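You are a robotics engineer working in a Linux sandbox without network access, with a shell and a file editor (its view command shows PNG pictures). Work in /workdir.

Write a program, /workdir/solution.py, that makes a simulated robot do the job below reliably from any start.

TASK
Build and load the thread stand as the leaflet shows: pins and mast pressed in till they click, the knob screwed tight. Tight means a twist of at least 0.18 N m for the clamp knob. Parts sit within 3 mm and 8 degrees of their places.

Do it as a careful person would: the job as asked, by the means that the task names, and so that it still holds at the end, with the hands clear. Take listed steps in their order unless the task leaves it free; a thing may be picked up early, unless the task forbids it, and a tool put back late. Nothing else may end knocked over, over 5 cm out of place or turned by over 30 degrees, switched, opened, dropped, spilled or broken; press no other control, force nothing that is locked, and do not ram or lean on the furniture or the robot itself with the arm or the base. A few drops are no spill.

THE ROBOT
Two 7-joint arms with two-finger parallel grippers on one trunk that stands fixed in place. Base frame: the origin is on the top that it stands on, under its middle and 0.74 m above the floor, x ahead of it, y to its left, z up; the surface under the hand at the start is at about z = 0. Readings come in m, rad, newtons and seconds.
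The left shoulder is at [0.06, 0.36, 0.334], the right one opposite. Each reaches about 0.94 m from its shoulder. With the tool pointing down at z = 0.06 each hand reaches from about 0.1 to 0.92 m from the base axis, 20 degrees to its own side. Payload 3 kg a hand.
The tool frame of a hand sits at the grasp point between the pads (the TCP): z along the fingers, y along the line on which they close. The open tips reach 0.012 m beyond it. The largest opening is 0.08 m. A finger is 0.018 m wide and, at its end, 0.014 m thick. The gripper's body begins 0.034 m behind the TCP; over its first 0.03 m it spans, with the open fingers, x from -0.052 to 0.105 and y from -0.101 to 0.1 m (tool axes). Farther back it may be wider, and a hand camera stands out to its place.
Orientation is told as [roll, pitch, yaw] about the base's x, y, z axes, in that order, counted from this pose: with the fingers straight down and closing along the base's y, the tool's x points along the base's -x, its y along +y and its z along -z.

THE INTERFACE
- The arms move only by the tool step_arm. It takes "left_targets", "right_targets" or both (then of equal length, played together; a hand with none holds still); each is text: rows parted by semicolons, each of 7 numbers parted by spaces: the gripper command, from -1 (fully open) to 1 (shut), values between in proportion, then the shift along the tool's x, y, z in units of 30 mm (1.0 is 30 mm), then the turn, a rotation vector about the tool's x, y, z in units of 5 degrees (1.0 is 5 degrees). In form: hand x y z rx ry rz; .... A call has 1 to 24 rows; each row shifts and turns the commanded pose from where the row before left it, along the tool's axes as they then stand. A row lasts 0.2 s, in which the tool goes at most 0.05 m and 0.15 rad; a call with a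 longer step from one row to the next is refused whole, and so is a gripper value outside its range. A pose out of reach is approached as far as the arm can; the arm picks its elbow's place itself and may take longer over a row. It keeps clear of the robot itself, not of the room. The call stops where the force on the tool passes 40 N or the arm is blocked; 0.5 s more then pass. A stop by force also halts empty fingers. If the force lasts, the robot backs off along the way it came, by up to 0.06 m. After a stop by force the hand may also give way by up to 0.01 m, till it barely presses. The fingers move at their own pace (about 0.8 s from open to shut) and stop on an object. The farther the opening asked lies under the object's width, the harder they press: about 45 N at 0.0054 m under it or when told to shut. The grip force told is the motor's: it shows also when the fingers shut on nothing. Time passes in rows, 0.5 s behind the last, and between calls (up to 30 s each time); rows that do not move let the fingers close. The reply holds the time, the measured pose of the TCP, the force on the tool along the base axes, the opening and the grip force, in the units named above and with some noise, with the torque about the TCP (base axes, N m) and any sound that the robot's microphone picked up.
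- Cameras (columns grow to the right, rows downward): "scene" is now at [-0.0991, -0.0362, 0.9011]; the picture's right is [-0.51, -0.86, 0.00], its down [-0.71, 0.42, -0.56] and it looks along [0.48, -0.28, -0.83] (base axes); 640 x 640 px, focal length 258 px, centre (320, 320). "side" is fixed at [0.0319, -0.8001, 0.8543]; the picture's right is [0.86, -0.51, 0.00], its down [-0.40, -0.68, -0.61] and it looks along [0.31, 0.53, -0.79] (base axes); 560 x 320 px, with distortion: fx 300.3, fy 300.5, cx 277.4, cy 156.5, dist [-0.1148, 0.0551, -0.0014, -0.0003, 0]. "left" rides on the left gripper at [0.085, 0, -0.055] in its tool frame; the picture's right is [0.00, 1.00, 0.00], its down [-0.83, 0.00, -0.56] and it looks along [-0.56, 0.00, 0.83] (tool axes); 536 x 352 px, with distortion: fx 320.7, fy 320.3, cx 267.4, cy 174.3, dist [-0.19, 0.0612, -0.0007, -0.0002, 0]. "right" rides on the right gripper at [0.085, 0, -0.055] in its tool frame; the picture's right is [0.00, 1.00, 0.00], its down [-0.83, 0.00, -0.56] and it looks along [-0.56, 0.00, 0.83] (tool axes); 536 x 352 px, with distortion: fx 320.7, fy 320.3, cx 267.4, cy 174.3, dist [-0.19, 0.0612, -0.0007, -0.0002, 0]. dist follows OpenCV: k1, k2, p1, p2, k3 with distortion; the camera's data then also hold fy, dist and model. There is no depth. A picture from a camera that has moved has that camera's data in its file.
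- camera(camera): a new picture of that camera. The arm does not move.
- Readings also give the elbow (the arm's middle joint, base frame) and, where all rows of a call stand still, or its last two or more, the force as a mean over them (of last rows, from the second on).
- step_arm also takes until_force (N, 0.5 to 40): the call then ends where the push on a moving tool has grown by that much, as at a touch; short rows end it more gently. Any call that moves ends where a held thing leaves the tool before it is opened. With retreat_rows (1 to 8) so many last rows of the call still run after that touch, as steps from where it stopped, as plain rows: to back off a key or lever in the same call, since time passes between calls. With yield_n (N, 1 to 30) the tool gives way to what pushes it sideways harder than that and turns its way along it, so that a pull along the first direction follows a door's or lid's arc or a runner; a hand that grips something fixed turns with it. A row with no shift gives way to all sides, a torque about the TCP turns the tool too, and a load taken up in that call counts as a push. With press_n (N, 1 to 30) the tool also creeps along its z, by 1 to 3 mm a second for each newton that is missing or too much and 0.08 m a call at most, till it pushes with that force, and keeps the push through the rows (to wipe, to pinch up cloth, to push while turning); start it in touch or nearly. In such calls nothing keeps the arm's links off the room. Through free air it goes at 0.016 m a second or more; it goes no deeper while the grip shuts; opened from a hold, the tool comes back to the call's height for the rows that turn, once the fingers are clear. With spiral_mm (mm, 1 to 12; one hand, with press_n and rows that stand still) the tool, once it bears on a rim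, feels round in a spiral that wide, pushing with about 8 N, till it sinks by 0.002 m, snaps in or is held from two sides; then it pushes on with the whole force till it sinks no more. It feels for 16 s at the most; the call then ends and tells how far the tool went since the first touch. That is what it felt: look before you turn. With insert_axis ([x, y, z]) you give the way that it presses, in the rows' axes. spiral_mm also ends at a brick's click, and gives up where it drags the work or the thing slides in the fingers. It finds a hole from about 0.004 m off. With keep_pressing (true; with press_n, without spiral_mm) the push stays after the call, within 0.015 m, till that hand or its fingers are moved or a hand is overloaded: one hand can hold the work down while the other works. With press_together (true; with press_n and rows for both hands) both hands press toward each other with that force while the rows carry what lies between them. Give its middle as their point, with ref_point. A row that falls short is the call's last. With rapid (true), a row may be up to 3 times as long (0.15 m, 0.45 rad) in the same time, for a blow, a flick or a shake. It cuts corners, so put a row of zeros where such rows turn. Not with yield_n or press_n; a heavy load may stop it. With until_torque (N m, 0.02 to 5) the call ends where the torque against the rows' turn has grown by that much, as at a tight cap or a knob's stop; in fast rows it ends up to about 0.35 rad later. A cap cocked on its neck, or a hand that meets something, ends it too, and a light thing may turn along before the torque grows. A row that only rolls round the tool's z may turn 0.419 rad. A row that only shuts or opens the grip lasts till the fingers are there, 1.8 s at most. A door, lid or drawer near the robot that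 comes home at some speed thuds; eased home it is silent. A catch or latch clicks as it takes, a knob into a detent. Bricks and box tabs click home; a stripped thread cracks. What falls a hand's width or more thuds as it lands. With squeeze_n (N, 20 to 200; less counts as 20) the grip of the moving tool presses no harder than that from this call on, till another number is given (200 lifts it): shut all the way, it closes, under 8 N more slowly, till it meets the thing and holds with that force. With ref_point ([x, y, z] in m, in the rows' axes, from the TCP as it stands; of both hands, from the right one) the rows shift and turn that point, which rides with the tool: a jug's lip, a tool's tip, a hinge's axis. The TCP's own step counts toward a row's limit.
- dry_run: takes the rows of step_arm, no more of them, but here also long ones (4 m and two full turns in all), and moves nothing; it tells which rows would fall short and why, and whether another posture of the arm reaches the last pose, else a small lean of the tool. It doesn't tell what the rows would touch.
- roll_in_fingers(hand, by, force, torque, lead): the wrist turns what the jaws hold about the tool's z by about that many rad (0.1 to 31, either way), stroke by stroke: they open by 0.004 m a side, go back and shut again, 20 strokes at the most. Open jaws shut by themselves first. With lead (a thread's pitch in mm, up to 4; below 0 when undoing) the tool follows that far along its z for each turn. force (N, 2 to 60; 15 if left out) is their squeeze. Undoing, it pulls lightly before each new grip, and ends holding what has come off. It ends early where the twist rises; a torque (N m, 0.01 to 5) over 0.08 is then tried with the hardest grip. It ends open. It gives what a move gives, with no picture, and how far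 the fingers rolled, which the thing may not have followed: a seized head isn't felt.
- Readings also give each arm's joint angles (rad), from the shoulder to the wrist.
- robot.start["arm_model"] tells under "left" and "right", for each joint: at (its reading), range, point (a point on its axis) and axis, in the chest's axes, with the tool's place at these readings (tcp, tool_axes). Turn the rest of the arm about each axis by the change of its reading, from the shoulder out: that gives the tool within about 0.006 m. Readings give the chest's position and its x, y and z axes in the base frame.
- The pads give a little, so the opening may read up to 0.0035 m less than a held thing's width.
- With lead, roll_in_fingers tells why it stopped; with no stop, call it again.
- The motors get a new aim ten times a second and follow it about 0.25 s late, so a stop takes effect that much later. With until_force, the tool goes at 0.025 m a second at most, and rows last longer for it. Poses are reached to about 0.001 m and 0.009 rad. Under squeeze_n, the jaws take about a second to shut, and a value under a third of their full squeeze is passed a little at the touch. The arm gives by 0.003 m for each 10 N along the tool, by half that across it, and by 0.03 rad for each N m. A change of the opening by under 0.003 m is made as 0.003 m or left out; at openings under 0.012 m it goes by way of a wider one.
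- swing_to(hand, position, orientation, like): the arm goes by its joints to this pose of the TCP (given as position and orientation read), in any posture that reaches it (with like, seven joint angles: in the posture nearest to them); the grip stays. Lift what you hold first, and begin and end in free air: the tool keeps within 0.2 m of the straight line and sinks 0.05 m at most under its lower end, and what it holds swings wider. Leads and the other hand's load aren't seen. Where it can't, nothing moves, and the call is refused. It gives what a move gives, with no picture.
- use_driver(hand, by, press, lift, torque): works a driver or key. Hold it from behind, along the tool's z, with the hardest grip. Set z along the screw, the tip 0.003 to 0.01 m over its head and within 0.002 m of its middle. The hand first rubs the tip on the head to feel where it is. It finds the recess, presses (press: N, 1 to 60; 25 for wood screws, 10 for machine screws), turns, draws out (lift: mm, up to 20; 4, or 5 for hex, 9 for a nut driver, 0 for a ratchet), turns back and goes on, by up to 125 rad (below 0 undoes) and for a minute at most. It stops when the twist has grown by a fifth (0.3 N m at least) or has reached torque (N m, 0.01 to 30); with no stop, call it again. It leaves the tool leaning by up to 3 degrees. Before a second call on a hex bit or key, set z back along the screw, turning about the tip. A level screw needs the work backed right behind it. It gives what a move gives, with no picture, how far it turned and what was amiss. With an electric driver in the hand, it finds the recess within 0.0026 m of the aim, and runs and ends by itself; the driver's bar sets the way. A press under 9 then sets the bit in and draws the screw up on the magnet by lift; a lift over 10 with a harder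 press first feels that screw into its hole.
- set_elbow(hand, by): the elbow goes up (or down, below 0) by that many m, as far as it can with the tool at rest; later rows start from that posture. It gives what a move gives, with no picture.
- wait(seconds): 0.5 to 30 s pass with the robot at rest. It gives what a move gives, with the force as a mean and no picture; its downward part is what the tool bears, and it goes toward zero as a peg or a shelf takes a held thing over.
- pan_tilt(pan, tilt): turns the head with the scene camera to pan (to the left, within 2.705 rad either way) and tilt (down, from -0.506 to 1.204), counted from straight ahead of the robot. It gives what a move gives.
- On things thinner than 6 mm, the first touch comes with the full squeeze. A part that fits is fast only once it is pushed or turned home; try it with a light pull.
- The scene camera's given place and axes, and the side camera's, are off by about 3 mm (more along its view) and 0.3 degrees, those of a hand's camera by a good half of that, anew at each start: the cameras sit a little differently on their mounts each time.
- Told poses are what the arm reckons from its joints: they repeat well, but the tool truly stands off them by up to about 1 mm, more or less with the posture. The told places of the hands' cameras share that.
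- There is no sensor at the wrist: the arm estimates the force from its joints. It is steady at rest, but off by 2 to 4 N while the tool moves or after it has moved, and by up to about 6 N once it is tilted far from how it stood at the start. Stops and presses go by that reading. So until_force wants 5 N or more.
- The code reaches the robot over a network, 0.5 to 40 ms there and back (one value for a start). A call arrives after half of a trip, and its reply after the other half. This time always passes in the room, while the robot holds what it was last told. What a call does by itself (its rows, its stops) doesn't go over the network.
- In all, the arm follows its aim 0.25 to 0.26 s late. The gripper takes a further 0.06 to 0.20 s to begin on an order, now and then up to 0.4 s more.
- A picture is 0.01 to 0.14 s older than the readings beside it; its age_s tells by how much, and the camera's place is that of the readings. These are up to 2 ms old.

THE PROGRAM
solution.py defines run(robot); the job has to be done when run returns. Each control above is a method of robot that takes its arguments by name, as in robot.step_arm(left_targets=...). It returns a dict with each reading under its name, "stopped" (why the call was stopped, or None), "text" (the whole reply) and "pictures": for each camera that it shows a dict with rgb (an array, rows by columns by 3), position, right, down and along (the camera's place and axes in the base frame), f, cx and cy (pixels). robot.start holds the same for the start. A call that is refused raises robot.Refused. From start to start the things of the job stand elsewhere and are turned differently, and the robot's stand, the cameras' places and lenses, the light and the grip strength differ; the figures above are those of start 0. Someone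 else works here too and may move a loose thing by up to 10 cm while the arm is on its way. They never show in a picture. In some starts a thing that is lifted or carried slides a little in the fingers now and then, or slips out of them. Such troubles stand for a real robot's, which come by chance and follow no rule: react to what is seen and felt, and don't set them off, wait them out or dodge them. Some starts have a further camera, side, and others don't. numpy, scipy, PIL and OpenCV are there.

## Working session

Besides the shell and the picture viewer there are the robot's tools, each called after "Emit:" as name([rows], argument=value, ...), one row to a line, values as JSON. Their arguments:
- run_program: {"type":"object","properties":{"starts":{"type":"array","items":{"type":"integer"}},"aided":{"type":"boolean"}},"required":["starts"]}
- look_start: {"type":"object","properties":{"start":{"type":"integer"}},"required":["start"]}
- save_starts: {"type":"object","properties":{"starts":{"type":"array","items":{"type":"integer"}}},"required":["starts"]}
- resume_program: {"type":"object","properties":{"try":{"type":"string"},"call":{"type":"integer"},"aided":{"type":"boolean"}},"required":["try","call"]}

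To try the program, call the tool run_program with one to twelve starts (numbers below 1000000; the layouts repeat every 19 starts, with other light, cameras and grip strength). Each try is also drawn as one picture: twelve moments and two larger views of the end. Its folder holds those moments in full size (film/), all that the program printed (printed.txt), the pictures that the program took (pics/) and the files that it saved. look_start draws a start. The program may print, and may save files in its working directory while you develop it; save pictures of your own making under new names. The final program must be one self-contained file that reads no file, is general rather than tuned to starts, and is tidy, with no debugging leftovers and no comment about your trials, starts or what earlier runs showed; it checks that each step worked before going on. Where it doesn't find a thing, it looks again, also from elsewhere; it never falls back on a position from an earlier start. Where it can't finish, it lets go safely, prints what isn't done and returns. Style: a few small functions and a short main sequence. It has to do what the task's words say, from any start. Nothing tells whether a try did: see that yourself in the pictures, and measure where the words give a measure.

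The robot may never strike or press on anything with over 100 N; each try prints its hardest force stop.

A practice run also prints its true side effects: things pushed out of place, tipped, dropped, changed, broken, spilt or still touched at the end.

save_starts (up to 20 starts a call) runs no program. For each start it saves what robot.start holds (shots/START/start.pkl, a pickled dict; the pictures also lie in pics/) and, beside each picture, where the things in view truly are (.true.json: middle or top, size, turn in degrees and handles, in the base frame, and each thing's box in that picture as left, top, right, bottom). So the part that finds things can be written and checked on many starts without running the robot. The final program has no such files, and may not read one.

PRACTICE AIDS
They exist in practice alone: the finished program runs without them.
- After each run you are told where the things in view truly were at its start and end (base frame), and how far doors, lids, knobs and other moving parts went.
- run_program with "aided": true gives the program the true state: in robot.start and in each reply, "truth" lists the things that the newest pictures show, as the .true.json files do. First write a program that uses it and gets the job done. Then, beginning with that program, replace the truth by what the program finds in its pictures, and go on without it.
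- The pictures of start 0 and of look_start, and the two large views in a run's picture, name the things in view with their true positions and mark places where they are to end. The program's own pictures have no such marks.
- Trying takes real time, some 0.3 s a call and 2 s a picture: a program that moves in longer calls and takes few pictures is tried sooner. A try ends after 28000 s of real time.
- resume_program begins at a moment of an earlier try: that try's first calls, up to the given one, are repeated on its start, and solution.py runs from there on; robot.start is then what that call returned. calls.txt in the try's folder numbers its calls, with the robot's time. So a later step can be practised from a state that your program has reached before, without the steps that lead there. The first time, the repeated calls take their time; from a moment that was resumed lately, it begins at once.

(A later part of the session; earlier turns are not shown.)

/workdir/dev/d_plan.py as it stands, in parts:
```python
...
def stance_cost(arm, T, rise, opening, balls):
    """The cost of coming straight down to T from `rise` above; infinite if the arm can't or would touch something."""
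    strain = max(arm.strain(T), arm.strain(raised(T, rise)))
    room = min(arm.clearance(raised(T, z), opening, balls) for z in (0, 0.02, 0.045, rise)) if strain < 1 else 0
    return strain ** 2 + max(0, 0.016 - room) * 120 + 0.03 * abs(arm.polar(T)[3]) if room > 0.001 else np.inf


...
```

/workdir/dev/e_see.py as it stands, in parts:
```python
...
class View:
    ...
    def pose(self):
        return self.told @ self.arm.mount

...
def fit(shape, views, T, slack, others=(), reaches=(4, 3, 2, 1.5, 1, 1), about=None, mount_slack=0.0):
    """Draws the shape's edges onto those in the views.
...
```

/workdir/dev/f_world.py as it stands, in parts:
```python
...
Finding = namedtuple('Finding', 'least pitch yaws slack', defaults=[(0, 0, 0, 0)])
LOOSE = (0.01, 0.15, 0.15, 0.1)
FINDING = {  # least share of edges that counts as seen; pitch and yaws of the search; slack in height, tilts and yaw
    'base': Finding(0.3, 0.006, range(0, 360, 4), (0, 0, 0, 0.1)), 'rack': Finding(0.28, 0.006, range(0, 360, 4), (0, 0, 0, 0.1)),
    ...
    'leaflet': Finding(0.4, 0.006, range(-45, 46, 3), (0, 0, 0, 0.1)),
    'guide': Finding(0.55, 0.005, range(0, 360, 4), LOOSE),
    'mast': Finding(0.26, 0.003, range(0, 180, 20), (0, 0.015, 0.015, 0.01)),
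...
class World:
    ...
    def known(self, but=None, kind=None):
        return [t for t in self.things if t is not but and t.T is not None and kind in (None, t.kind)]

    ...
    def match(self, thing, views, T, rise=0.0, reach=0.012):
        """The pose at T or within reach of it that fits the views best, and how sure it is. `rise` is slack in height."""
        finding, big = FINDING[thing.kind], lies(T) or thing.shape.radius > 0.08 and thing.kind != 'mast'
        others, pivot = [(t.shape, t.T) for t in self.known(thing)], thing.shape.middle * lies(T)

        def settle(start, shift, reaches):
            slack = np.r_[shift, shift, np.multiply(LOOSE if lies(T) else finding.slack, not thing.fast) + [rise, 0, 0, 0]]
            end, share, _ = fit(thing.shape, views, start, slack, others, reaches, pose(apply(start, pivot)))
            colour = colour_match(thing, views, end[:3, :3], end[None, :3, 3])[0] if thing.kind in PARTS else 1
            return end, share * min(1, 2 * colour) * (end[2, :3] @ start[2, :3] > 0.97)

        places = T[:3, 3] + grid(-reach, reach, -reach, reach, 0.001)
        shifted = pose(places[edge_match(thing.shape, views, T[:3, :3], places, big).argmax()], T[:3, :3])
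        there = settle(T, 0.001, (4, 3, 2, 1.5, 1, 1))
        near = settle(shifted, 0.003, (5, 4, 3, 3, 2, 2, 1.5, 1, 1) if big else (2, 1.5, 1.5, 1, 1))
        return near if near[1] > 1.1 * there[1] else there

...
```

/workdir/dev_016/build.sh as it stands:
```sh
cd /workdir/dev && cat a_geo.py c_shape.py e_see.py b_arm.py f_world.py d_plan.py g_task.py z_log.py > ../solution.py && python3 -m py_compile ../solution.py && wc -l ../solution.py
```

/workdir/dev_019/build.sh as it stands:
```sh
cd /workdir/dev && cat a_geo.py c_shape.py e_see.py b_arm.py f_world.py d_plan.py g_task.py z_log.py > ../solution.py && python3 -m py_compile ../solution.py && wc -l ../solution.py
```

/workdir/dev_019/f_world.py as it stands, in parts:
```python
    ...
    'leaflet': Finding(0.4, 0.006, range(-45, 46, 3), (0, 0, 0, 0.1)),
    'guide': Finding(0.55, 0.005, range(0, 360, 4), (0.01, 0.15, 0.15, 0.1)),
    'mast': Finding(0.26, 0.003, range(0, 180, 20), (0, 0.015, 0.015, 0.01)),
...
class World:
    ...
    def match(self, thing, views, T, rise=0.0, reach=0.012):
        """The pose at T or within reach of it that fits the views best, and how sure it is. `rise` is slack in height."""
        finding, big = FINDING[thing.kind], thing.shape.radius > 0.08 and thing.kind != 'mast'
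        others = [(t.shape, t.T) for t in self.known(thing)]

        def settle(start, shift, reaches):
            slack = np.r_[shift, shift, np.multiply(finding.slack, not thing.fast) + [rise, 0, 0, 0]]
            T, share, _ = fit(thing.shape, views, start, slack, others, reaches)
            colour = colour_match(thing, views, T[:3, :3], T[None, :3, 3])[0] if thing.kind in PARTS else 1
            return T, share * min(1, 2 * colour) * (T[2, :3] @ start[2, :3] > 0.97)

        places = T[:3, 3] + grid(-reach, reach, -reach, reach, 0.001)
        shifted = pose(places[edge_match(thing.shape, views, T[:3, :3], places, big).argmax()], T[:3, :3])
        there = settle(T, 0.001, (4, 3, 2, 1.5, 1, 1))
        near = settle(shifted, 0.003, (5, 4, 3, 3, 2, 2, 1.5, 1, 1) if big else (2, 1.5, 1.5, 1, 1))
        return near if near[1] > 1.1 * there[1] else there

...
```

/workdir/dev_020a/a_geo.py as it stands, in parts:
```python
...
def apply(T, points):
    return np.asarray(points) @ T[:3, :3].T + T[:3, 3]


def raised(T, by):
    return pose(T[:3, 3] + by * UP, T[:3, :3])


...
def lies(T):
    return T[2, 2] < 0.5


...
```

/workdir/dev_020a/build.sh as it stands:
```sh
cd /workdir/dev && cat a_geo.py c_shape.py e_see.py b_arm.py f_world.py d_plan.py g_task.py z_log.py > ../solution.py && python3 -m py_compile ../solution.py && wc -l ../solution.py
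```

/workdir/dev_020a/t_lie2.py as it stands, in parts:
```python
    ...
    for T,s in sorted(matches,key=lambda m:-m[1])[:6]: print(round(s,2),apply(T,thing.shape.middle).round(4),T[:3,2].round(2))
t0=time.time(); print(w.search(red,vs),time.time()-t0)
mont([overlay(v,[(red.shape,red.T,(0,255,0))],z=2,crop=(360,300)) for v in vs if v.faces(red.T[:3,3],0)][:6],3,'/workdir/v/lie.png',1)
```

View /workdir/runs/026_start1011/film.png

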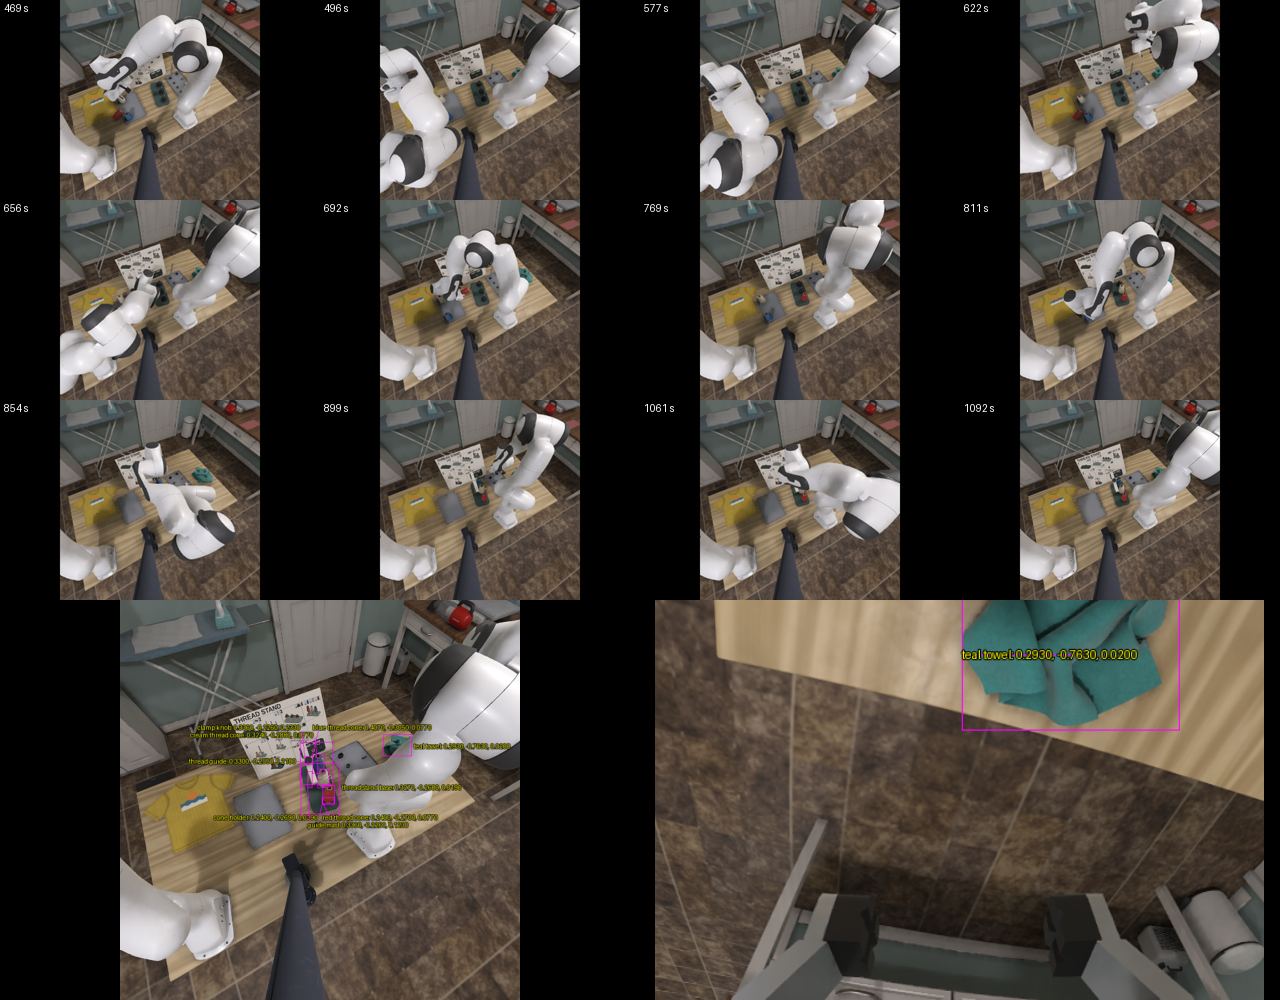

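```bash
cd /workdir; python - <<'EOF'
def sub(f,a,b,c=1):
    s=open(f).read(); assert s.count(a)>=1,(f,a); open(f,'w').write(s.replace(a,b,c))
sub('dev/f_world.py','''        others, pivot = [(t.shape, t.T) for t in self.known(thing)], thing.shape.middle * lies(T)
''','''        others = [(t.shape, t.T) for t in self.known(thing)]
''')
sub('dev/f_world.py','''            slack = np.r_[shift, shift, np.multiply(LOOSE if lies(T) else finding.slack, not thing.fast) + [rise, 0, 0, 0]]
            end, share, _ = fit(thing.shape, views, start, slack, others, reaches, pose(apply(start, pivot)))
''','''            slack, about = np.r_[shift, shift, np.multiply(finding.slack, not thing.fast) + [rise, 0, 0, 0]], None
            if lies(T):
                slack, about = (0.005, 0.005, 0.005, 0.15, 0.15, 0), start @ pose(thing.shape.middle)
            end, share, _ = fit(thing.shape, views, start, slack, others, reaches, about)
''')
sub('dev/f_world.py','''LOOSE = (0.01, 0.15, 0.15, 0.1)
''','')
sub('dev/f_world.py','''range(0, 360, 4), LOOSE)''','''range(0, 360, 4), (0.01, 0.15, 0.15, 0.1))''')
sub('dev/d_plan.py','''    """The cost of coming straight down to T from `rise` above; infinite if the arm can't or would touch something."""
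    strain = max(arm.strain(T), arm.strain(raised(T, rise)))
''','''    """The cost of coming straight down to T from `rise` above, the jaws level; infinite if the arm can't or would touch."""
    strain = max(arm.strain(T), arm.strain(raised(T, rise))) if abs(T[2, 1]) < 0.2 else 1
''')
EOF
sed -i "s/w.search(red,vs)/w.search(red,vs,True)/" dev/t_lie2.py
export OMP_NUM_THREADS=1 OPENBLAS_NUM_THREADS=1; (python dev/t_sim.py 0 1 2 3 4 5 6 7 8 > v/sim_a.txt 2>&1 &) ; python dev/t_lie2.py; python dev/t_sim.py 9 10 11 12 13 14 15 16 17 18 > v/sim_b.txt 2>&1; sleep 3; cat v/sim_a.txt v/sim_b.txt | cut -c1-190
```

```text
[([0.302, 0.153, 0.03], [0.056, 0.053, 0.096], 152.0)]
0.56 [0.3013 0.156  0.0263] [-0.28  0.94 -0.21]
0.26 [0.3038 0.1472 0.0219] [ 0.11 -0.99  0.03]
0.2 [0.2985 0.1784 0.0301] [ 0.02 -1.   -0.09]
0.18 [0.3155 0.1519 0.0242] [-0.09 -0.99 -0.07]
0.18 [0.2756 0.158  0.0216] [ 0.53  0.85 -0.07]
0.17 [0.2768 0.1841 0.0209] [ 0.99 -0.06 -0.13]
True 21.074953317642212
0 OK 17s rows 1183 dry 52 piR 0.7 piR 0.7 piR 1.0 hoL 0.0 hoL 0.6 hoL 1.1 reL 0.0 crL 0.0 blL 0.5 maR 0.5 guR 1.7 knR 1.7
1 OK 20s rows 1356 dry 55 piL 0.0 piL 0.0 piL 0.5 hoR 0.4 hoR 0.5 hoL 0.8 reR 0.0 crL 0.0 blR 0.0 maR 0.0 guR 2.3 knR 1.3
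2 OK 19s rows 1379 dry 55 piL 0.0 piL 0.0 piL 0.5 hoR 0.5 hoR 0.5 hoL 0.5 reR 0.0 crL 0.0 blR 0.0 maR 0.0 guR 0.7 knR 1.4
3 OK 17s rows 1105 dry 51 piL 0.4 piL 0.5 piL 0.7 hoL 0.0 hoL 0.4 hoL 0.5 reL 0.0 crL 0.0 blR 0.0 maR 0.3 guR 2.0 knR 1.8
4 OK 18s rows 1368 dry 54 piR 1.2 piR 0.6 piR 0.6 hoL 0.7 hoL 0.5 hoR 0.5 reL 0.0 crL 0.1 blR 0.0 maR 0.2 guR 1.3 knR 1.2
5 OK 24s rows 1468 dry 59 piL 0.0 piL 0.0 piL 0.4 hoR 0.0 hoR 0.5 hoR 0.5 reR 0.3 crL 0.0 blR 0.5 maL 0.0 guR*VIA 7.5 guR 0.4 knR 1.3
6 OK 18s rows 1412 dry 55 piL 0.0 piL 0.0 piL 0.5 hoL 0.5 hoR 0.6 hoL 0.6 reR 0.0 crL 0.0 blR 0.0 maR 0.1 guR 2.0 knR 1.2
7 OK 19s rows 1261 dry 54 piR 0.2 piL 0.0 piL 0.4 hoR 0.0 hoR 0.6 hoR 0.8/2 reL 0.7 crL 0.0 blL 0.0 maL 0.0 guL 0.4 knR 1.3
8 OK 24s rows 1399 dry 57 piL 0.0 piL 0.0 piL 0.4 hoL 0.0 hoR 0.5 hoR 2.2/3 reR 0.3 crL 0.0 blR 0.5 maL 0.0 guR 1.4/2 knR 1.3
9 OK 29s rows 1665 dry 65 piR 0.4 piR 0.6 piR 0.8 hoL 0.4 hoL 0.5 hoL 0.7 reR 0.0 crL 0.0 blL 0.1 maR 0.7 guR*VIA 4.4 guL 0.4 knR*VIA 4.3 knL 0.0
10 OK 18s rows 1224 dry 53 piL 0.0 piL 0.0 piL 0.5 hoR 0.0 hoR 0.5 hoR 0.5 reR 0.0 crL 0.0 blR 0.3 maR 0.0 guR 2.0 knR 1.2
11 OK 21s rows 1252 dry 53 piL 0.1 piL 0.0 piL 0.4 hoR 0.0 hoR 0.5 hoR 0.5 reR 0.3 crL 0.0 blR 0.5 maR 0.0 guR 2.0 knR 1.2
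12 OK 19s rows 1264 dry 53 piL 0.0 piL 0.0 piL 0.5 hoR 0.0 hoR 0.5 hoR 0.5 reR 0.0 crL 0.0 blR 0.0 maR 0.0 guR 2.0 knR 1.3
13 OK 18s rows 1372 dry 56 piR 0.3 piL 0.0 piL 0.4 hoR 0.3 hoR 0.5 hoL 1.5/2 reL 0.5 crL 0.0 blL 0.9 maR 0.0 guL 0.7 knR 1.2
14 OK 18s rows 1388 dry 55 piL 0.4 piL 0.5 piL 0.7 hoR 0.6 hoL 0.7 hoR 0.9 reL 0.0 crL 0.0 blR 0.0 maR 0.6 guR 1.2 knR 2.1
15 OK 21s rows 1262 dry 53 piL 0.0 piL 0.0 piL 0.4 hoL 0.5 hoR 0.5 hoR 0.6 reR 0.3 crL 0.0 blR 0.5 maR 0.0 guR 2.0 knR 1.3
16 OK 18s rows 1215 dry 53 piL 0.0 piL 0.0 piL 0.5 hoL 0.0 hoR 0.7 hoR 0.8 reR 0.0 crL 0.0 blR 0.0 maR 0.0 guR 0.4 knR 1.3
17 OK 20s rows 1370 dry 55 piL 0.0 piL 0.0 piL 0.4 hoL 0.4 hoR 0.5 hoR 1.9 reL 0.4 crL 0.0 blR 0.9 maR 0.0 guL 1.9 knR 1.3
18 OK 19s rows 1241 dry 53 piL 0.0 piL 0.0 piL 0.5 hoL 0.0 hoR 0.4 hoR 0.5 reR 0.0 crL 0.0 blR 0.0 maR 0.0 guR 2.0 knR 1.3
```

```bash
cd /workdir; sh dev/build.sh; rm -rf dev_020a; cp -r dev dev_020; cat dev/downs.py
```

```text
1305 ../solution.py
import sys,re,glob
for run in sys.argv[1:]:
    out=[];
    for l in open(run+'/log.txt'):
        if '==' in l: w=l.split('==')[1].split(); out.append('|'+(w[0][:4])+('*' if 'VIA' in l else ''))
        elif ' down ' in l:
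            v=eval(re.search(r'down (\[.*?\])',l).group(1)); out.append('%.0f'%v[2])
        elif 'went since' in l:
            v=eval(re.search(r'touch: (\[.*?\])',l).group(1)); out.append('s(%.1f,%.0f)'%(1e3*(v[0]**2+v[1]**2)**.5,1e3*v[2]))
        elif re.match('[a-z]',l) and ':' in l: out.append('!!'+l.split(':')[1].strip()[:22])
    print(run[-3:],' '.join(out))
```

Emit:
run_program(starts=[2000,2001,2002,2003,2004,2005,2006,2007,2008,2009,2010,2011], aided=true)

```text
start 2000: the program ran to its end; ended at 757 s after 372 calls; force stops 0; side effects: none; picture: runs/027_start2000/film.png
truly, at the start (base frame, m): thread stand base middle [0.262, 0.005, 0.019], turned -92.0 degrees; cone holder middle [0.235, 0.236, 0.019], turned -90.0 degrees; red thread cone middle [0.325, 0.324, 0.052], turned -90.0 degrees; cone holder middle [0.325, 0.236, 0.019], turned -90.0 degrees; cream thread cone middle [0.415, 0.324, 0.052], turned -90.0 degrees; cone holder middle [0.395, 0.073, 0.015], turned 130.0 degrees; blue thread cone middle [0.235, 0.324, 0.052], turned -90.0 degrees; thread guide middle [0.303, -0.351, 0.013], turned 6.0 degrees; spool pin middle [0.23, -0.205, 0.05], turned -90.0 degrees; spool pin middle [0.29, -0.205, 0.05], turned -90.0 degrees; spool pin middle [0.35, -0.205, 0.05], turned -90.0 degrees; guide mast middle [0.42, -0.205, 0.115], turned -90.0 degrees; clamp knob middle [0.43, -0.295, 0.013], turned -90.0 degrees; thread stand leaflet middle [0.591, -0.055, 0.133], turned -90.0 degrees; pin tray middle [0.325, -0.25, 0.013], turned -90.0 degrees; cone tray middle [0.325, 0.28, 0.006], turned -90.0 degrees
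truly, at the end (base frame, m): thread stand base middle [0.262, 0.005, 0.019], turned -92.0 degrees; cone holder middle [0.24, -0.08, 0.039], turned 154.0 degrees; red thread cone middle [0.245, 0.091, 0.077], turned -106.0 degrees; cone holder middle [0.242, 0.006, 0.039], turned -75.0 degrees; cream thread cone middle [0.242, 0.007, 0.077], turned -152.0 degrees; cone holder middle [0.245, 0.091, 0.039], turned 159.0 degrees; blue thread cone middle [0.239, -0.08, 0.077], turned -62.0 degrees; thread guide middle [0.275, 0.005, 0.218], turned -92.0 degrees; spool pin middle [0.245, 0.09, 0.058], turned -62.0 degrees; spool pin middle [0.242, 0.005, 0.058], turned -62.0 degrees; spool pin middle [0.24, -0.079, 0.058], turned -89.0 degrees; guide mast middle [0.305, 0.003, 0.123], turned -92.0 degrees; clamp knob middle [0.305, 0.003, 0.233], turned 1.0 degrees
The thread stand is built and loaded.
fitted 12 real 2055 pics 50

start 2001: the program ran to its end; ended at 730 s after 376 calls; force stops 0; side effects: none; picture: runs/027_start2001/film.png
truly, at the start (base frame, m): thread stand base middle [0.256, 0.021, 0.019], turned 5.0 degrees; cone holder middle [0.231, 0.196, 0.019], turned 83.0 degrees; red thread cone middle [0.325, 0.274, 0.052], turned -90.0 degrees; cone holder middle [0.308, 0.194, 0.019], turned -13.0 degrees; cream thread cone middle [0.415, 0.274, 0.052], turned -90.0 degrees; cone holder middle [0.415, 0.186, 0.019], turned -90.0 degrees; blue thread cone middle [0.235, 0.274, 0.052], turned -90.0 degrees; thread guide middle [0.289, -0.331, 0.019], turned 178.0 degrees; spool pin middle [0.232, -0.256, 0.05], turned -92.0 degrees; spool pin middle [0.292, -0.258, 0.05], turned -92.0 degrees; spool pin middle [0.352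, -0.26, 0.05], turned -92.0 degrees; guide mast middle [0.422, -0.263, 0.115], turned -92.0 degrees; clamp knob middle [0.428, -0.353, 0.013], turned -92.0 degrees; thread stand leaflet middle [0.583, -0.056, 0.133], turned -90.0 degrees; pin tray middle [0.325, -0.305, 0.013], turned -92.0 degrees; yellow t-shirt middle [0.508, 0.49, 0.002], its own corners (two of the hem, then the upper outer ends) [[0.326, 0.625, 0.002], [0.326, 0.356, 0.005], [0.596, 0.281, 0.003], [0.596, 0.699, 0.003]], the middle of its top edge [0.669, 0.49, 0.002], 100% lying open
truly, at the end (base frame, m): thread stand base middle [0.256, 0.021, 0.019], turned 5.0 degrees; cone holder middle [0.342, 0.009, 0.039], turned -62.0 degrees; red thread cone middle [0.172, -0.007, 0.077], turned -100.0 degrees; cone holder middle [0.257, 0.002, 0.039], turned 36.0 degrees; cream thread cone middle [0.257, 0.002, 0.077], turned -160.0 degrees; cone holder middle [0.172, -0.006, 0.039], turned -161.0 degrees; blue thread cone middle [0.343, 0.009, 0.077], turned -42.0 degrees; thread guide middle [0.255, 0.035, 0.218], turned 5.0 degrees; spool pin middle [0.173, -0.006, 0.058], turned -70.0 degrees; spool pin middle [0.257, 0.002, 0.058], turned -55.0 degrees; spool pin middle [0.342, 0.009, 0.058], turned 50.0 degrees; guide mast middle [0.252, 0.064, 0.123], turned 5.0 degrees; clamp knob middle [0.252, 0.064, 0.233], turned 6.0 degrees; teal towel middle [0.293, -0.563, 0.02], its own corners [[0.214, -0.58, 0.003], [0.319, -0.487, 0.004], [0.429, -0.587, 0.003], [0.23, -0.662, 0.005]], 31% lying open
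The thread stand is built and loaded.
fitted 12 real 2021 pics 50

start 2002: the program ran to its end; ended at 735 s after 364 calls; force stops 0; side effects: none; picture: runs/027_start2002/film.png
truly, at the start (base frame, m): thread stand base middle [0.251, 0.06, 0.019], turned -102.0 degrees; cone holder middle [0.235, 0.286, 0.019], turned -90.0 degrees; red thread cone middle [0.259, 0.378, 0.052], turned -89.0 degrees; cone holder middle [0.307, 0.297, 0.019], turned -90.0 degrees; cream thread cone middle [0.415, 0.374, 0.052], turned -90.0 degrees; cone holder middle [0.416, 0.143, 0.015], turned -135.0 degrees; blue thread cone middle [0.409, 0.289, 0.052], turned -91.0 degrees; thread guide middle [0.274, -0.248, 0.017], turned -19.0 degrees; spool pin middle [0.23, -0.155, 0.05], turned -90.0 degrees; spool pin middle [0.29, -0.155, 0.05], turned -90.0 degrees; spool pin middle [0.35, -0.155, 0.05], turned -90.0 degrees; guide mast middle [0.42, -0.155, 0.115], turned -90.0 degrees; clamp knob middle [0.43, -0.245, 0.013], turned -90.0 degrees; thread stand leaflet middle [0.589, 0.029, 0.133], turned -91.0 degrees; yellow t-shirt middle [0.509, 0.59, 0.002], its own corners (two of the hem, then the upper outer ends) [[0.326, 0.725, 0.002], [0.327, 0.456, 0.005], [0.596, 0.381, 0.003], [0.596, 0.799, 0.003]], the middle of its top edge [0.67, 0.59, 0.002], 100% lying open; cone tray middle [0.325, 0.33, 0.006], turned -90.0 degrees
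truly, at the end (base frame, m): thread stand base middle [0.251, 0.06, 0.019], turned -103.0 degrees; cone holder middle [0.213, -0.02, 0.039], turned -103.0 degrees; red thread cone middle [0.25, 0.149, 0.077], turned -155.0 degrees; cone holder middle [0.232, 0.065, 0.039], turned 34.0 degrees; cream thread cone middle [0.231, 0.066, 0.077], turned -148.0 degrees; cone holder middle [0.25, 0.147, 0.039], turned -162.0 degrees; blue thread cone middle [0.213, -0.019, 0.077], turned -149.0 degrees; thread guide middle [0.264, 0.054, 0.218], turned -98.0 degrees; spool pin middle [0.232, 0.064, 0.058], turned -71.0 degrees; spool pin middle [0.25, 0.147, 0.058], turned -27.0 degrees; spool pin middle [0.213, -0.019, 0.058], turned -87.0 degrees; guide mast middle [0.293, 0.05, 0.123], turned -103.0 degrees; clamp knob middle [0.293, 0.05, 0.233], turned 2.0 degrees
The thread stand is built and loaded.
fitted 12 real 1968 pics 50

start 2003: the program ran to its end; ended at 767 s after 389 calls; force stops 0; side effects: none; picture: runs/027_start2003/film.png
truly, at the start (base frame, m): thread stand base middle [0.229, 0.004, 0.019], turned -147.0 degrees; cone holder middle [0.221, 0.249, 0.019], turned 6.0 degrees; red thread cone middle [0.325, 0.324, 0.052], turned -90.0 degrees; cone holder middle [0.325, 0.236, 0.019], turned -90.0 degrees; cream thread cone middle [0.415, 0.324, 0.052], turned -90.0 degrees; cone holder middle [0.429, 0.103, 0.015], turned -112.0 degrees; blue thread cone middle [0.235, 0.324, 0.052], turned -90.0 degrees; thread guide middle [0.226, -0.298, 0.016], turned 12.0 degrees; spool pin middle [0.23, -0.205, 0.05], turned -90.0 degrees; spool pin middle [0.29, -0.205, 0.05], turned -90.0 degrees; spool pin middle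 [0.35, -0.205, 0.05], turned -90.0 degrees; guide mast middle [0.42, -0.205, 0.115], turned -90.0 degrees; clamp knob middle [0.43, -0.295, 0.013], turned -90.0 degrees; thread stand leaflet middle [0.582, -0.002, 0.133], turned -90.0 degrees; yellow t-shirt middle [0.509, 0.54, 0.002], its own corners (two of the hem, then the upper outer ends) [[0.326, 0.675, 0.002], [0.327, 0.406, 0.005], [0.596, 0.331, 0.003], [0.596, 0.749, 0.003]], the middle of its top edge [0.67, 0.54, 0.002], 100% lying open; cone tray middle [0.325, 0.28, 0.006], turned -90.0 degrees
truly, at the end (base frame, m): thread stand base middle [0.229, 0.004, 0.019], turned -147.0 degrees; cone holder middle [0.147, -0.026, 0.039], turned 40.0 degrees; red thread cone middle [0.29, 0.068, 0.077], turned -116.0 degrees; cone holder middle [0.218, 0.021, 0.039], turned -89.0 degrees; cream thread cone middle [0.218, 0.022, 0.077], turned -162.0 degrees; cone holder middle [0.29, 0.067, 0.039], turned -179.0 degrees; blue thread cone middle [0.147, -0.026, 0.077], turned -27.0 degrees; thread guide middle [0.236, -0.007, 0.218], turned -147.0 degrees; spool pin middle [0.289, 0.067, 0.058], turned -57.0 degrees; spool pin middle [0.218, 0.02, 0.058], turned -71.0 degrees; spool pin middle [0.147, -0.026, 0.058], turned -54.0 degrees; guide mast middle [0.253, -0.032, 0.123], turned -147.0 degrees; clamp knob middle [0.253, -0.032, 0.233], turned 1.0 degrees
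The thread stand is built and loaded.
fitted 12 real 2118 pics 51

start 2004: the program ran to its end; ended at 1042 s after 426 calls; force stops 0; side effects: none; picture: runs/027_start2004/film.png
truly, at the start (base frame, m): thread stand base middle [0.25, -0.172, 0.019], turned 172.0 degrees; cone holder middle [0.235, -0.014, 0.019], turned -90.0 degrees; red thread cone middle [0.325, 0.074, 0.052], turned -90.0 degrees; cone holder middle [0.325, -0.014, 0.019], turned -90.0 degrees; cream thread cone middle [0.415, 0.074, 0.052], turned -90.0 degrees; cone holder middle [0.415, -0.014, 0.019], turned -90.0 degrees; blue thread cone middle [0.214, 0.08, 0.052], turned 35.0 degrees; thread guide middle [0.205, -0.58, 0.02], turned -13.0 degrees; spool pin middle [0.235, -0.476, 0.05], turned -97.0 degrees; spool pin middle [0.294, -0.484, 0.05], turned -97.0 degrees; spool pin middle [0.354, -0.491, 0.05], turned -97.0 degrees; guide mast middle [0.423, -0.5, 0.115], turned -97.0 degrees; clamp knob middle [0.422, -0.591, 0.013], turned -97.0 degrees; thread stand leaflet middle [0.603, -0.314, 0.133], turned -91.0 degrees; pin tray middle [0.324, -0.533, 0.013], turned -97.0 degrees; cone tray middle [0.325, 0.03, 0.006], turned -90.0 degrees
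truly, at the end (base frame, m): thread stand base middle [0.25, -0.172, 0.019], turned 172.0 degrees; cone holder middle [0.169, -0.141, 0.039], turned 6.0 degrees; red thread cone middle [0.338, -0.164, 0.077], turned -143.0 degrees; cone holder middle [0.338, -0.165, 0.039], turned -42.0 degrees; cream thread cone middle [0.254, -0.153, 0.077], turned -143.0 degrees; cone holder middle [0.253, -0.154, 0.039], turned -69.0 degrees; blue thread cone middle [0.169, -0.14, 0.077], turned -2.0 degrees; thread guide middle [0.248, -0.186, 0.218], turned 173.0 degrees; spool pin middle [0.253, -0.153, 0.058], turned 35.0 degrees; spool pin middle [0.337, -0.165, 0.058], turned 3.0 degrees; spool pin middle [0.169, -0.141, 0.058], turned 114.0 degrees; guide mast middle [0.244, -0.215, 0.123], turned 172.0 degrees; clamp knob middle [0.244, -0.215, 0.233], turned -27.0 degrees; teal towel middle [0.293, -0.763, 0.02], its own corners [[0.214, -0.78, 0.003], [0.319, -0.687, 0.004], [0.429, -0.787, 0.003], [0.23, -0.862, 0.005]], 31% lying open
The thread stand is built and loaded.
fitted 12 real 2647 pics 54

start 2005: the program ran to its end; ended at 727 s after 372 calls; force stops 0; side effects: none; picture: runs/027_start2005/film.png
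truly, at the start (base frame, m): thread stand base middle [0.242, -0.043, 0.019], turned -98.0 degrees; cone holder middle [0.235, 0.186, 0.019], turned -90.0 degrees; red thread cone middle [0.325, 0.274, 0.052], turned -90.0 degrees; cone holder middle [0.325, 0.186, 0.019], turned -90.0 degrees; cream thread cone middle [0.415, 0.274, 0.052], turned -90.0 degrees; cone holder middle [0.395, -0.001, 0.015], turned -46.0 degrees; blue thread cone middle [0.235, 0.274, 0.052], turned -90.0 degrees; thread guide middle [0.29, -0.328, 0.019], turned 180.0 degrees; spool pin middle [0.23, -0.255, 0.05], turned -90.0 degrees; spool pin middle [0.29, -0.255, 0.05], turned -90.0 degrees; spool pin middle [0.35, -0.255, 0.05], turned -90.0 degrees; guide mast middle [0.42, -0.255, 0.115], turned -90.0 degrees; clamp knob middle [0.43, -0.345, 0.013], turned -90.0 degrees; thread stand leaflet middle [0.589, -0.112, 0.133], turned -90.0 degrees; cone tray middle [0.325, 0.23, 0.006], turned -90.0 degrees; pin tray middle [0.325, -0.3, 0.013], turned -90.0 degrees
truly, at the end (base frame, m): thread stand base middle [0.242, -0.043, 0.019], turned -98.0 degrees; cone holder middle [0.21, -0.124, 0.039], turned 150.0 degrees; red thread cone middle [0.233, 0.044, 0.077], turned -113.0 degrees; cone holder middle [0.222, -0.04, 0.039], turned -66.0 degrees; cream thread cone middle [0.222, -0.041, 0.077], turned -143.0 degrees; cone holder middle [0.234, 0.044, 0.039], turned -25.0 degrees; blue thread cone middle [0.209, -0.124, 0.077], turned -53.0 degrees; thread guide middle [0.256, -0.044, 0.218], turned -98.0 degrees; spool pin middle [0.234, 0.044, 0.058], turned -67.0 degrees; spool pin middle [0.223, -0.04, 0.058], turned -69.0 degrees; spool pin middle [0.211, -0.124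, 0.058], turned 53.0 degrees; guide mast middle [0.285, -0.049, 0.123], turned -98.0 degrees; clamp knob middle [0.285, -0.049, 0.233], turned -6.0 degrees; teal towel middle [0.293, -0.563, 0.02], its own corners [[0.214, -0.58, 0.003], [0.318, -0.487, 0.004], [0.429, -0.587, 0.003], [0.23, -0.662, 0.005]], 31% lying open
The thread stand is built and loaded.
fitted 12 real 2033 pics 50

start 2006: the program ran to its end; ended at 725 s after 376 calls; force stops 0; side effects: none; picture: runs/027_start2006/film.png
truly, at the start (base frame, m): thread stand base middle [0.25, 0.02, 0.019], turned -96.0 degrees; cone holder middle [0.236, 0.239, 0.019], turned -89.0 degrees; red thread cone middle [0.325, 0.328, 0.052], turned -89.0 degrees; cone holder middle [0.326, 0.24, 0.019], turned -89.0 degrees; cream thread cone middle [0.415, 0.329, 0.052], turned -89.0 degrees; cone holder middle [0.435, 0.079, 0.015], turned 47.0 degrees; blue thread cone middle [0.242, 0.319, 0.052], turned 89.0 degrees; thread guide middle [0.289, -0.294, 0.019], turned 174.0 degrees; spool pin middle [0.237, -0.215, 0.05], turned -96.0 degrees; spool pin middle [0.296, -0.221, 0.05], turned -96.0 degrees; spool pin middle [0.356, -0.227, 0.05], turned -96.0 degrees; guide mast middle [0.426, -0.234, 0.115], turned -96.0 degrees; clamp knob middle [0.427, -0.324, 0.013], turned -96.0 degrees; thread stand leaflet middle [0.604, 0.003, 0.133], turned -90.0 degrees; pin tray middle [0.327, -0.269, 0.013], turned -96.0 degrees; cone tray middle [0.325, 0.284, 0.006], turned -89.0 degrees
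truly, at the end (base frame, m): thread stand base middle [0.25, 0.02, 0.019], turned -96.0 degrees; cone holder middle [0.222, -0.063, 0.039], turned 159.0 degrees; red thread cone middle [0.241, 0.105, 0.077], turned -110.0 degrees; cone holder middle [0.23, 0.022, 0.039], turned -65.0 degrees; cream thread cone middle [0.231, 0.023, 0.077], turned -155.0 degrees; cone holder middle [0.24, 0.106, 0.039], turned 27.0 degrees; blue thread cone middle [0.221, -0.063, 0.077], turned 113.0 degrees; thread guide middle [0.264, 0.019, 0.218], turned -97.0 degrees; spool pin middle [0.24, 0.107, 0.058], turned -52.0 degrees; spool pin middle [0.231, 0.022, 0.058], turned -67.0 degrees; spool pin middle [0.222, -0.063, 0.058], turned -81.0 degrees; guide mast middle [0.294, 0.016, 0.123], turned -96.0 degrees; clamp knob middle [0.294, 0.016, 0.233], turned -13.0 degrees
The thread stand is built and loaded.
fitted 12 real 2119 pics 51

start 2007: the program ran to its end; ended at 720 s after 368 calls; force stops 0; side effects: none; picture: runs/027_start2007/film.png
truly, at the start (base frame, m): thread stand base middle [0.306, -0.031, 0.019], turned 42.0 degrees; cone holder middle [0.235, 0.186, 0.019], turned -90.0 degrees; red thread cone middle [0.325, 0.274, 0.052], turned -90.0 degrees; cone holder middle [0.325, 0.186, 0.019], turned -90.0 degrees; cream thread cone middle [0.415, 0.274, 0.052], turned -90.0 degrees; cone holder middle [0.407, 0.174, 0.019], turned 87.0 degrees; blue thread cone middle [0.235, 0.274, 0.052], turned -90.0 degrees; thread guide middle [0.291, -0.331, 0.019], turned 177.0 degrees; spool pin middle [0.236, -0.255, 0.05], turned -93.0 degrees; spool pin middle [0.295, -0.259, 0.05], turned -93.0 degrees; spool pin middle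 [0.355, -0.262, 0.05], turned -93.0 degrees; guide mast middle [0.425, -0.266, 0.115], turned -93.0 degrees; clamp knob middle [0.43, -0.356, 0.013], turned -93.0 degrees; thread stand leaflet middle [0.598, -0.033, 0.133], turned -90.0 degrees; pin tray middle [0.328, -0.305, 0.013], turned -93.0 degrees; cone tray middle [0.325, 0.23, 0.006], turned -90.0 degrees
truly, at the end (base frame, m): thread stand base middle [0.306, -0.031, 0.019], turned 42.0 degrees; cone holder middle [0.383, 0.011, 0.039], turned 147.0 degrees; red thread cone middle [0.256, -0.102, 0.077], turned -123.0 degrees; cone holder middle [0.319, -0.045, 0.039], turned -79.0 degrees; cream thread cone middle [0.319, -0.044, 0.077], turned -139.0 degrees; cone holder middle [0.255, -0.102, 0.039], turned 99.0 degrees; blue thread cone middle [0.383, 0.011, 0.077], turned -124.0 degrees; thread guide middle [0.297, -0.02, 0.218], turned 42.0 degrees; spool pin middle [0.319, -0.045, 0.058], turned -64.0 degrees; spool pin middle [0.383, 0.011, 0.058], turned 42.0 degrees; guide mast middle [0.277, 0.002, 0.123], turned -138.0 degrees; clamp knob middle [0.277, 0.002, 0.233], turned -8.0 degrees; teal towel middle [0.293, -0.563, 0.02], its own corners [[0.214, -0.58, 0.003], [0.318, -0.487, 0.004], [0.429, -0.587, 0.003], [0.23, -0.662, 0.005]], 31% lying open
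The thread stand is built and loaded.
fitted 12 real 1927 pics 50

start 2008: the program ran to its end; ended at 767 s after 372 calls; force stops 0; side effects: none; picture: runs/027_start2008/film.png
truly, at the start (base frame, m): thread stand base middle [0.214, 0.084, 0.019], turned -21.0 degrees; cone holder middle [0.235, 0.286, 0.019], turned -90.0 degrees; red thread cone middle [0.325, 0.374, 0.052], turned -90.0 degrees; cone holder middle [0.325, 0.286, 0.019], turned -90.0 degrees; cream thread cone middle [0.415, 0.374, 0.052], turned -90.0 degrees; cone holder middle [0.42, 0.116, 0.015], turned -158.0 degrees; blue thread cone middle [0.238, 0.393, 0.052], turned -48.0 degrees; thread guide middle [0.231, -0.229, 0.017], turned -11.0 degrees; spool pin middle [0.239, -0.141, 0.05], turned -93.0 degrees; spool pin middle [0.299, -0.144, 0.05], turned -93.0 degrees; spool pin middle [0.359, -0.148, 0.05], turned -93.0 degrees; guide mast middle [0.429, -0.152, 0.115], turned -93.0 degrees; clamp knob middle [0.434, -0.242, 0.013], turned -93.0 degrees; thread stand leaflet middle [0.595, 0.065, 0.133], turned -90.0 degrees; cone tray middle [0.325, 0.33, 0.006], turned -90.0 degrees; yellow t-shirt middle [0.508, 0.59, 0.002], its own corners (two of the hem, then the upper outer ends) [[0.326, 0.725, 0.002], [0.326, 0.456, 0.005], [0.596, 0.381, 0.003], [0.596, 0.799, 0.003]], the middle of its top edge [0.669, 0.59, 0.002], 100% lying open
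truly, at the end (base frame, m): thread stand base middle [0.214, 0.084, 0.019], turned -21.0 degrees; cone holder middle [0.286, 0.034, 0.039], turned -128.0 degrees; red thread cone middle [0.127, 0.096, 0.077], turned -171.0 degrees; cone holder middle [0.206, 0.066, 0.039], turned -68.0 degrees; cream thread cone middle [0.206, 0.066, 0.077], turned -111.0 degrees; cone holder middle [0.127, 0.097, 0.039], turned 105.0 degrees; blue thread cone middle [0.286, 0.034, 0.077], turned -130.0 degrees; thread guide middle [0.219, 0.097, 0.218], turned -21.0 degrees; spool pin middle [0.207, 0.066, 0.058], turned -97.0 degrees; spool pin middle [0.127, 0.097, 0.058], turned -67.0 degrees; spool pin middle [0.286, 0.035, 0.058], turned -80.0 degrees; guide mast middle [0.23, 0.125, 0.123], turned -21.0 degrees; clamp knob middle [0.23, 0.125, 0.233], turned 20.0 degrees
The thread stand is built and loaded.
fitted 12 real 2036 pics 50

start 2009: the program ran to its end; ended at 827 s after 432 calls; force stops 0; side effects: none; picture: runs/027_start2009/film.png
truly, at the start (base frame, m): thread stand base middle [0.23, -0.129, 0.019], turned 118.0 degrees; cone holder middle [0.233, 0.087, 0.019], turned -90.0 degrees; red thread cone middle [0.323, 0.175, 0.052], turned -90.0 degrees; cone holder middle [0.323, 0.087, 0.019], turned -90.0 degrees; cream thread cone middle [0.413, 0.176, 0.052], turned -90.0 degrees; cone holder middle [0.416, 0.078, 0.019], turned 11.0 degrees; blue thread cone middle [0.233, 0.175, 0.052], turned -90.0 degrees; thread guide middle [0.302, -0.475, 0.016], turned -44.0 degrees; spool pin middle [0.23, -0.355, 0.05], turned -90.0 degrees; spool pin middle [0.29, -0.355, 0.05], turned -90.0 degrees; spool pin middle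 [0.35, -0.355, 0.05], turned -90.0 degrees; guide mast middle [0.42, -0.355, 0.115], turned -90.0 degrees; clamp knob middle [0.43, -0.445, 0.013], turned -90.0 degrees; thread stand leaflet middle [0.591, -0.153, 0.133], turned -87.0 degrees; pin tray middle [0.325, -0.4, 0.013], turned -90.0 degrees; teal towel middle [0.293, -0.663, 0.02], its own corners [[0.214, -0.68, 0.003], [0.319, -0.587, 0.004], [0.429, -0.687, 0.003], [0.23, -0.762, 0.005]], 31% lying open
truly, at the end (base frame, m): thread stand base middle [0.229, -0.129, 0.019], turned 118.0 degrees; cone holder middle [0.287, -0.195, 0.039], turned -62.0 degrees; red thread cone middle [0.287, -0.195, 0.077], turned -151.0 degrees; cone holder middle [0.247, -0.12, 0.039], turned -31.0 degrees; cream thread cone middle [0.247, -0.12, 0.077], turned -121.0 degrees; cone holder middle [0.206, -0.045, 0.039], turned -2.0 degrees; blue thread cone middle [0.206, -0.046, 0.077], turned -106.0 degrees; thread guide middle [0.218, -0.135, 0.218], turned 118.0 degrees; spool pin middle [0.287, -0.194, 0.058], turned -48.0 degrees; spool pin middle [0.206, -0.045, 0.058], turned 29.0 degrees; spool pin middle [0.247, -0.119, 0.058], turned -164.0 degrees; guide mast middle [0.191, -0.149, 0.123], turned -62.0 degrees; clamp knob middle [0.191, -0.149, 0.233], turned -2.0 degrees; teal towel middle [0.293, -0.663, 0.02], its own corners [[0.214, -0.68, 0.003], [0.319, -0.587, 0.004], [0.429, -0.687, 0.003], [0.23, -0.762, 0.005]], 31% lying open
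pin: the left arm did not get there (out of reach)
The thread stand is built and loaded.
fitted 12 real 2147 pics 59

start 2010: the program ran to its end; ended at 848 s after 441 calls; force stops 0; side effects: none; picture: runs/027_start2010/film.png
truly, at the start (base frame, m): thread stand base middle [0.33, 0.042, 0.019], turned 156.0 degrees; cone holder middle [0.235, 0.236, 0.019], turned -90.0 degrees; red thread cone middle [0.325, 0.324, 0.052], turned -90.0 degrees; cone holder middle [0.325, 0.236, 0.019], turned -90.0 degrees; cream thread cone middle [0.415, 0.324, 0.052], turned -90.0 degrees; cone holder middle [0.415, 0.236, 0.019], turned -90.0 degrees; blue thread cone middle [0.235, 0.324, 0.052], turned -90.0 degrees; thread guide middle [0.29, -0.278, 0.019], turned -180.0 degrees; spool pin middle [0.23, -0.205, 0.05], turned -90.0 degrees; spool pin middle [0.29, -0.205, 0.05], turned -90.0 degrees; spool pin middle [0.35, -0.205, 0.05], turned -90.0 degrees; guide mast middle [0.42, -0.205, 0.115], turned -90.0 degrees; clamp knob middle [0.43, -0.295, 0.013], turned -90.0 degrees; thread stand leaflet middle [0.595, 0.015, 0.133], turned -90.0 degrees; pin tray middle [0.325, -0.25, 0.013], turned -90.0 degrees; yellow t-shirt middle [0.508, 0.54, 0.002], its own corners (two of the hem, then the upper outer ends) [[0.326, 0.675, 0.002], [0.326, 0.406, 0.005], [0.596, 0.331, 0.003], [0.596, 0.749, 0.003]], the middle of its top edge [0.669, 0.54, 0.002], 100% lying open
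truly, at the end (base frame, m): thread stand base middle [0.33, 0.042, 0.019], turned 156.0 degrees; cone holder middle [0.262, 0.094, 0.039], turned -159.0 degrees; red thread cone middle [0.416, 0.025, 0.077], turned -174.0 degrees; cone holder middle [0.416, 0.025, 0.039], turned -84.0 degrees; cream thread cone middle [0.337, 0.061, 0.077], turned -114.0 degrees; cone holder middle [0.338, 0.06, 0.039], turned -99.0 degrees; blue thread cone middle [0.261, 0.094, 0.077], turned 171.0 degrees; thread guide middle [0.324, 0.03, 0.218], turned 156.0 degrees; spool pin middle [0.416, 0.024, 0.058], turned -40.0 degrees; spool pin middle [0.338, 0.06, 0.058], turned -54.0 degrees; spool pin middle [0.261, 0.095, 0.058], turned -83.0 degrees; guide mast middle [0.312, 0.002, 0.123], turned -24.0 degrees; clamp knob middle [0.312, 0.002, 0.233], turned -25.0 degrees
red cone: the right arm did not get there (out of reach)
The thread stand is built and loaded.
fitted 12 real 2146 pics 60

start 2011: the program ran to its end; ended at 787 s after 419 calls; force stops 0; side effects: none; picture: runs/027_start2011/film.png
truly, at the start (base frame, m): thread stand base middle [0.262, -0.031, 0.019], turned 101.0 degrees; cone holder middle [0.235, 0.188, 0.019], turned -90.0 degrees; red thread cone middle [0.326, 0.275, 0.052], turned -90.0 degrees; cone holder middle [0.34, 0.202, 0.019], turned -180.0 degrees; cream thread cone middle [0.416, 0.275, 0.052], turned -90.0 degrees; cone holder middle [0.423, -0.003, 0.015], turned -14.0 degrees; blue thread cone middle [0.236, 0.276, 0.052], turned -90.0 degrees; thread guide middle [0.296, -0.39, 0.016], turned 25.0 degrees; spool pin middle [0.243, -0.268, 0.05], turned -90.0 degrees; spool pin middle [0.303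, -0.268, 0.05], turned -90.0 degrees; spool pin middle [0.363, -0.268, 0.05], turned -90.0 degrees; guide mast middle [0.433, -0.268, 0.115], turned -90.0 degrees; clamp knob middle [0.443, -0.358, 0.013], turned -90.0 degrees; thread stand leaflet middle [0.595, -0.035, 0.133], turned -90.0 degrees; cone tray middle [0.325, 0.231, 0.006], turned -90.0 degrees; pin tray middle [0.338, -0.313, 0.013], turned -90.0 degrees
truly, at the end (base frame, m): thread stand base middle [0.262, -0.031, 0.019], turned 101.0 degrees; cone holder middle [0.266, 0.056, 0.039], turned -10.0 degrees; red thread cone middle [0.298, -0.11, 0.077], turned -137.0 degrees; cone holder middle [0.282, -0.027, 0.039], turned -154.0 degrees; cream thread cone middle [0.282, -0.026, 0.077], turned -141.0 degrees; cone holder middle [0.298, -0.11, 0.039], turned -78.0 degrees; blue thread cone middle [0.267, 0.057, 0.077], turned -123.0 degrees; thread guide middle [0.249, -0.033, 0.218], turned 100.0 degrees; spool pin middle [0.297, -0.111, 0.058], turned -64.0 degrees; spool pin middle [0.282, -0.027, 0.058], turned -65.0 degrees; spool pin middle [0.266, 0.056, 0.058], turned 25.0 degrees; guide mast middle [0.22, -0.039, 0.123], turned -80.0 degrees; clamp knob middle [0.22, -0.039, 0.233], turned 4.0 degrees; teal towel middle [0.293, -0.563, 0.02], its own corners [[0.214, -0.58, 0.003], [0.318, -0.487, 0.004], [0.429, -0.587, 0.003], [0.23, -0.662, 0.005]], 31% lying open
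blue cone: it slipped out of the fingers
The thread stand is built and loaded.
fitted 12 real 2115 pics 60
```

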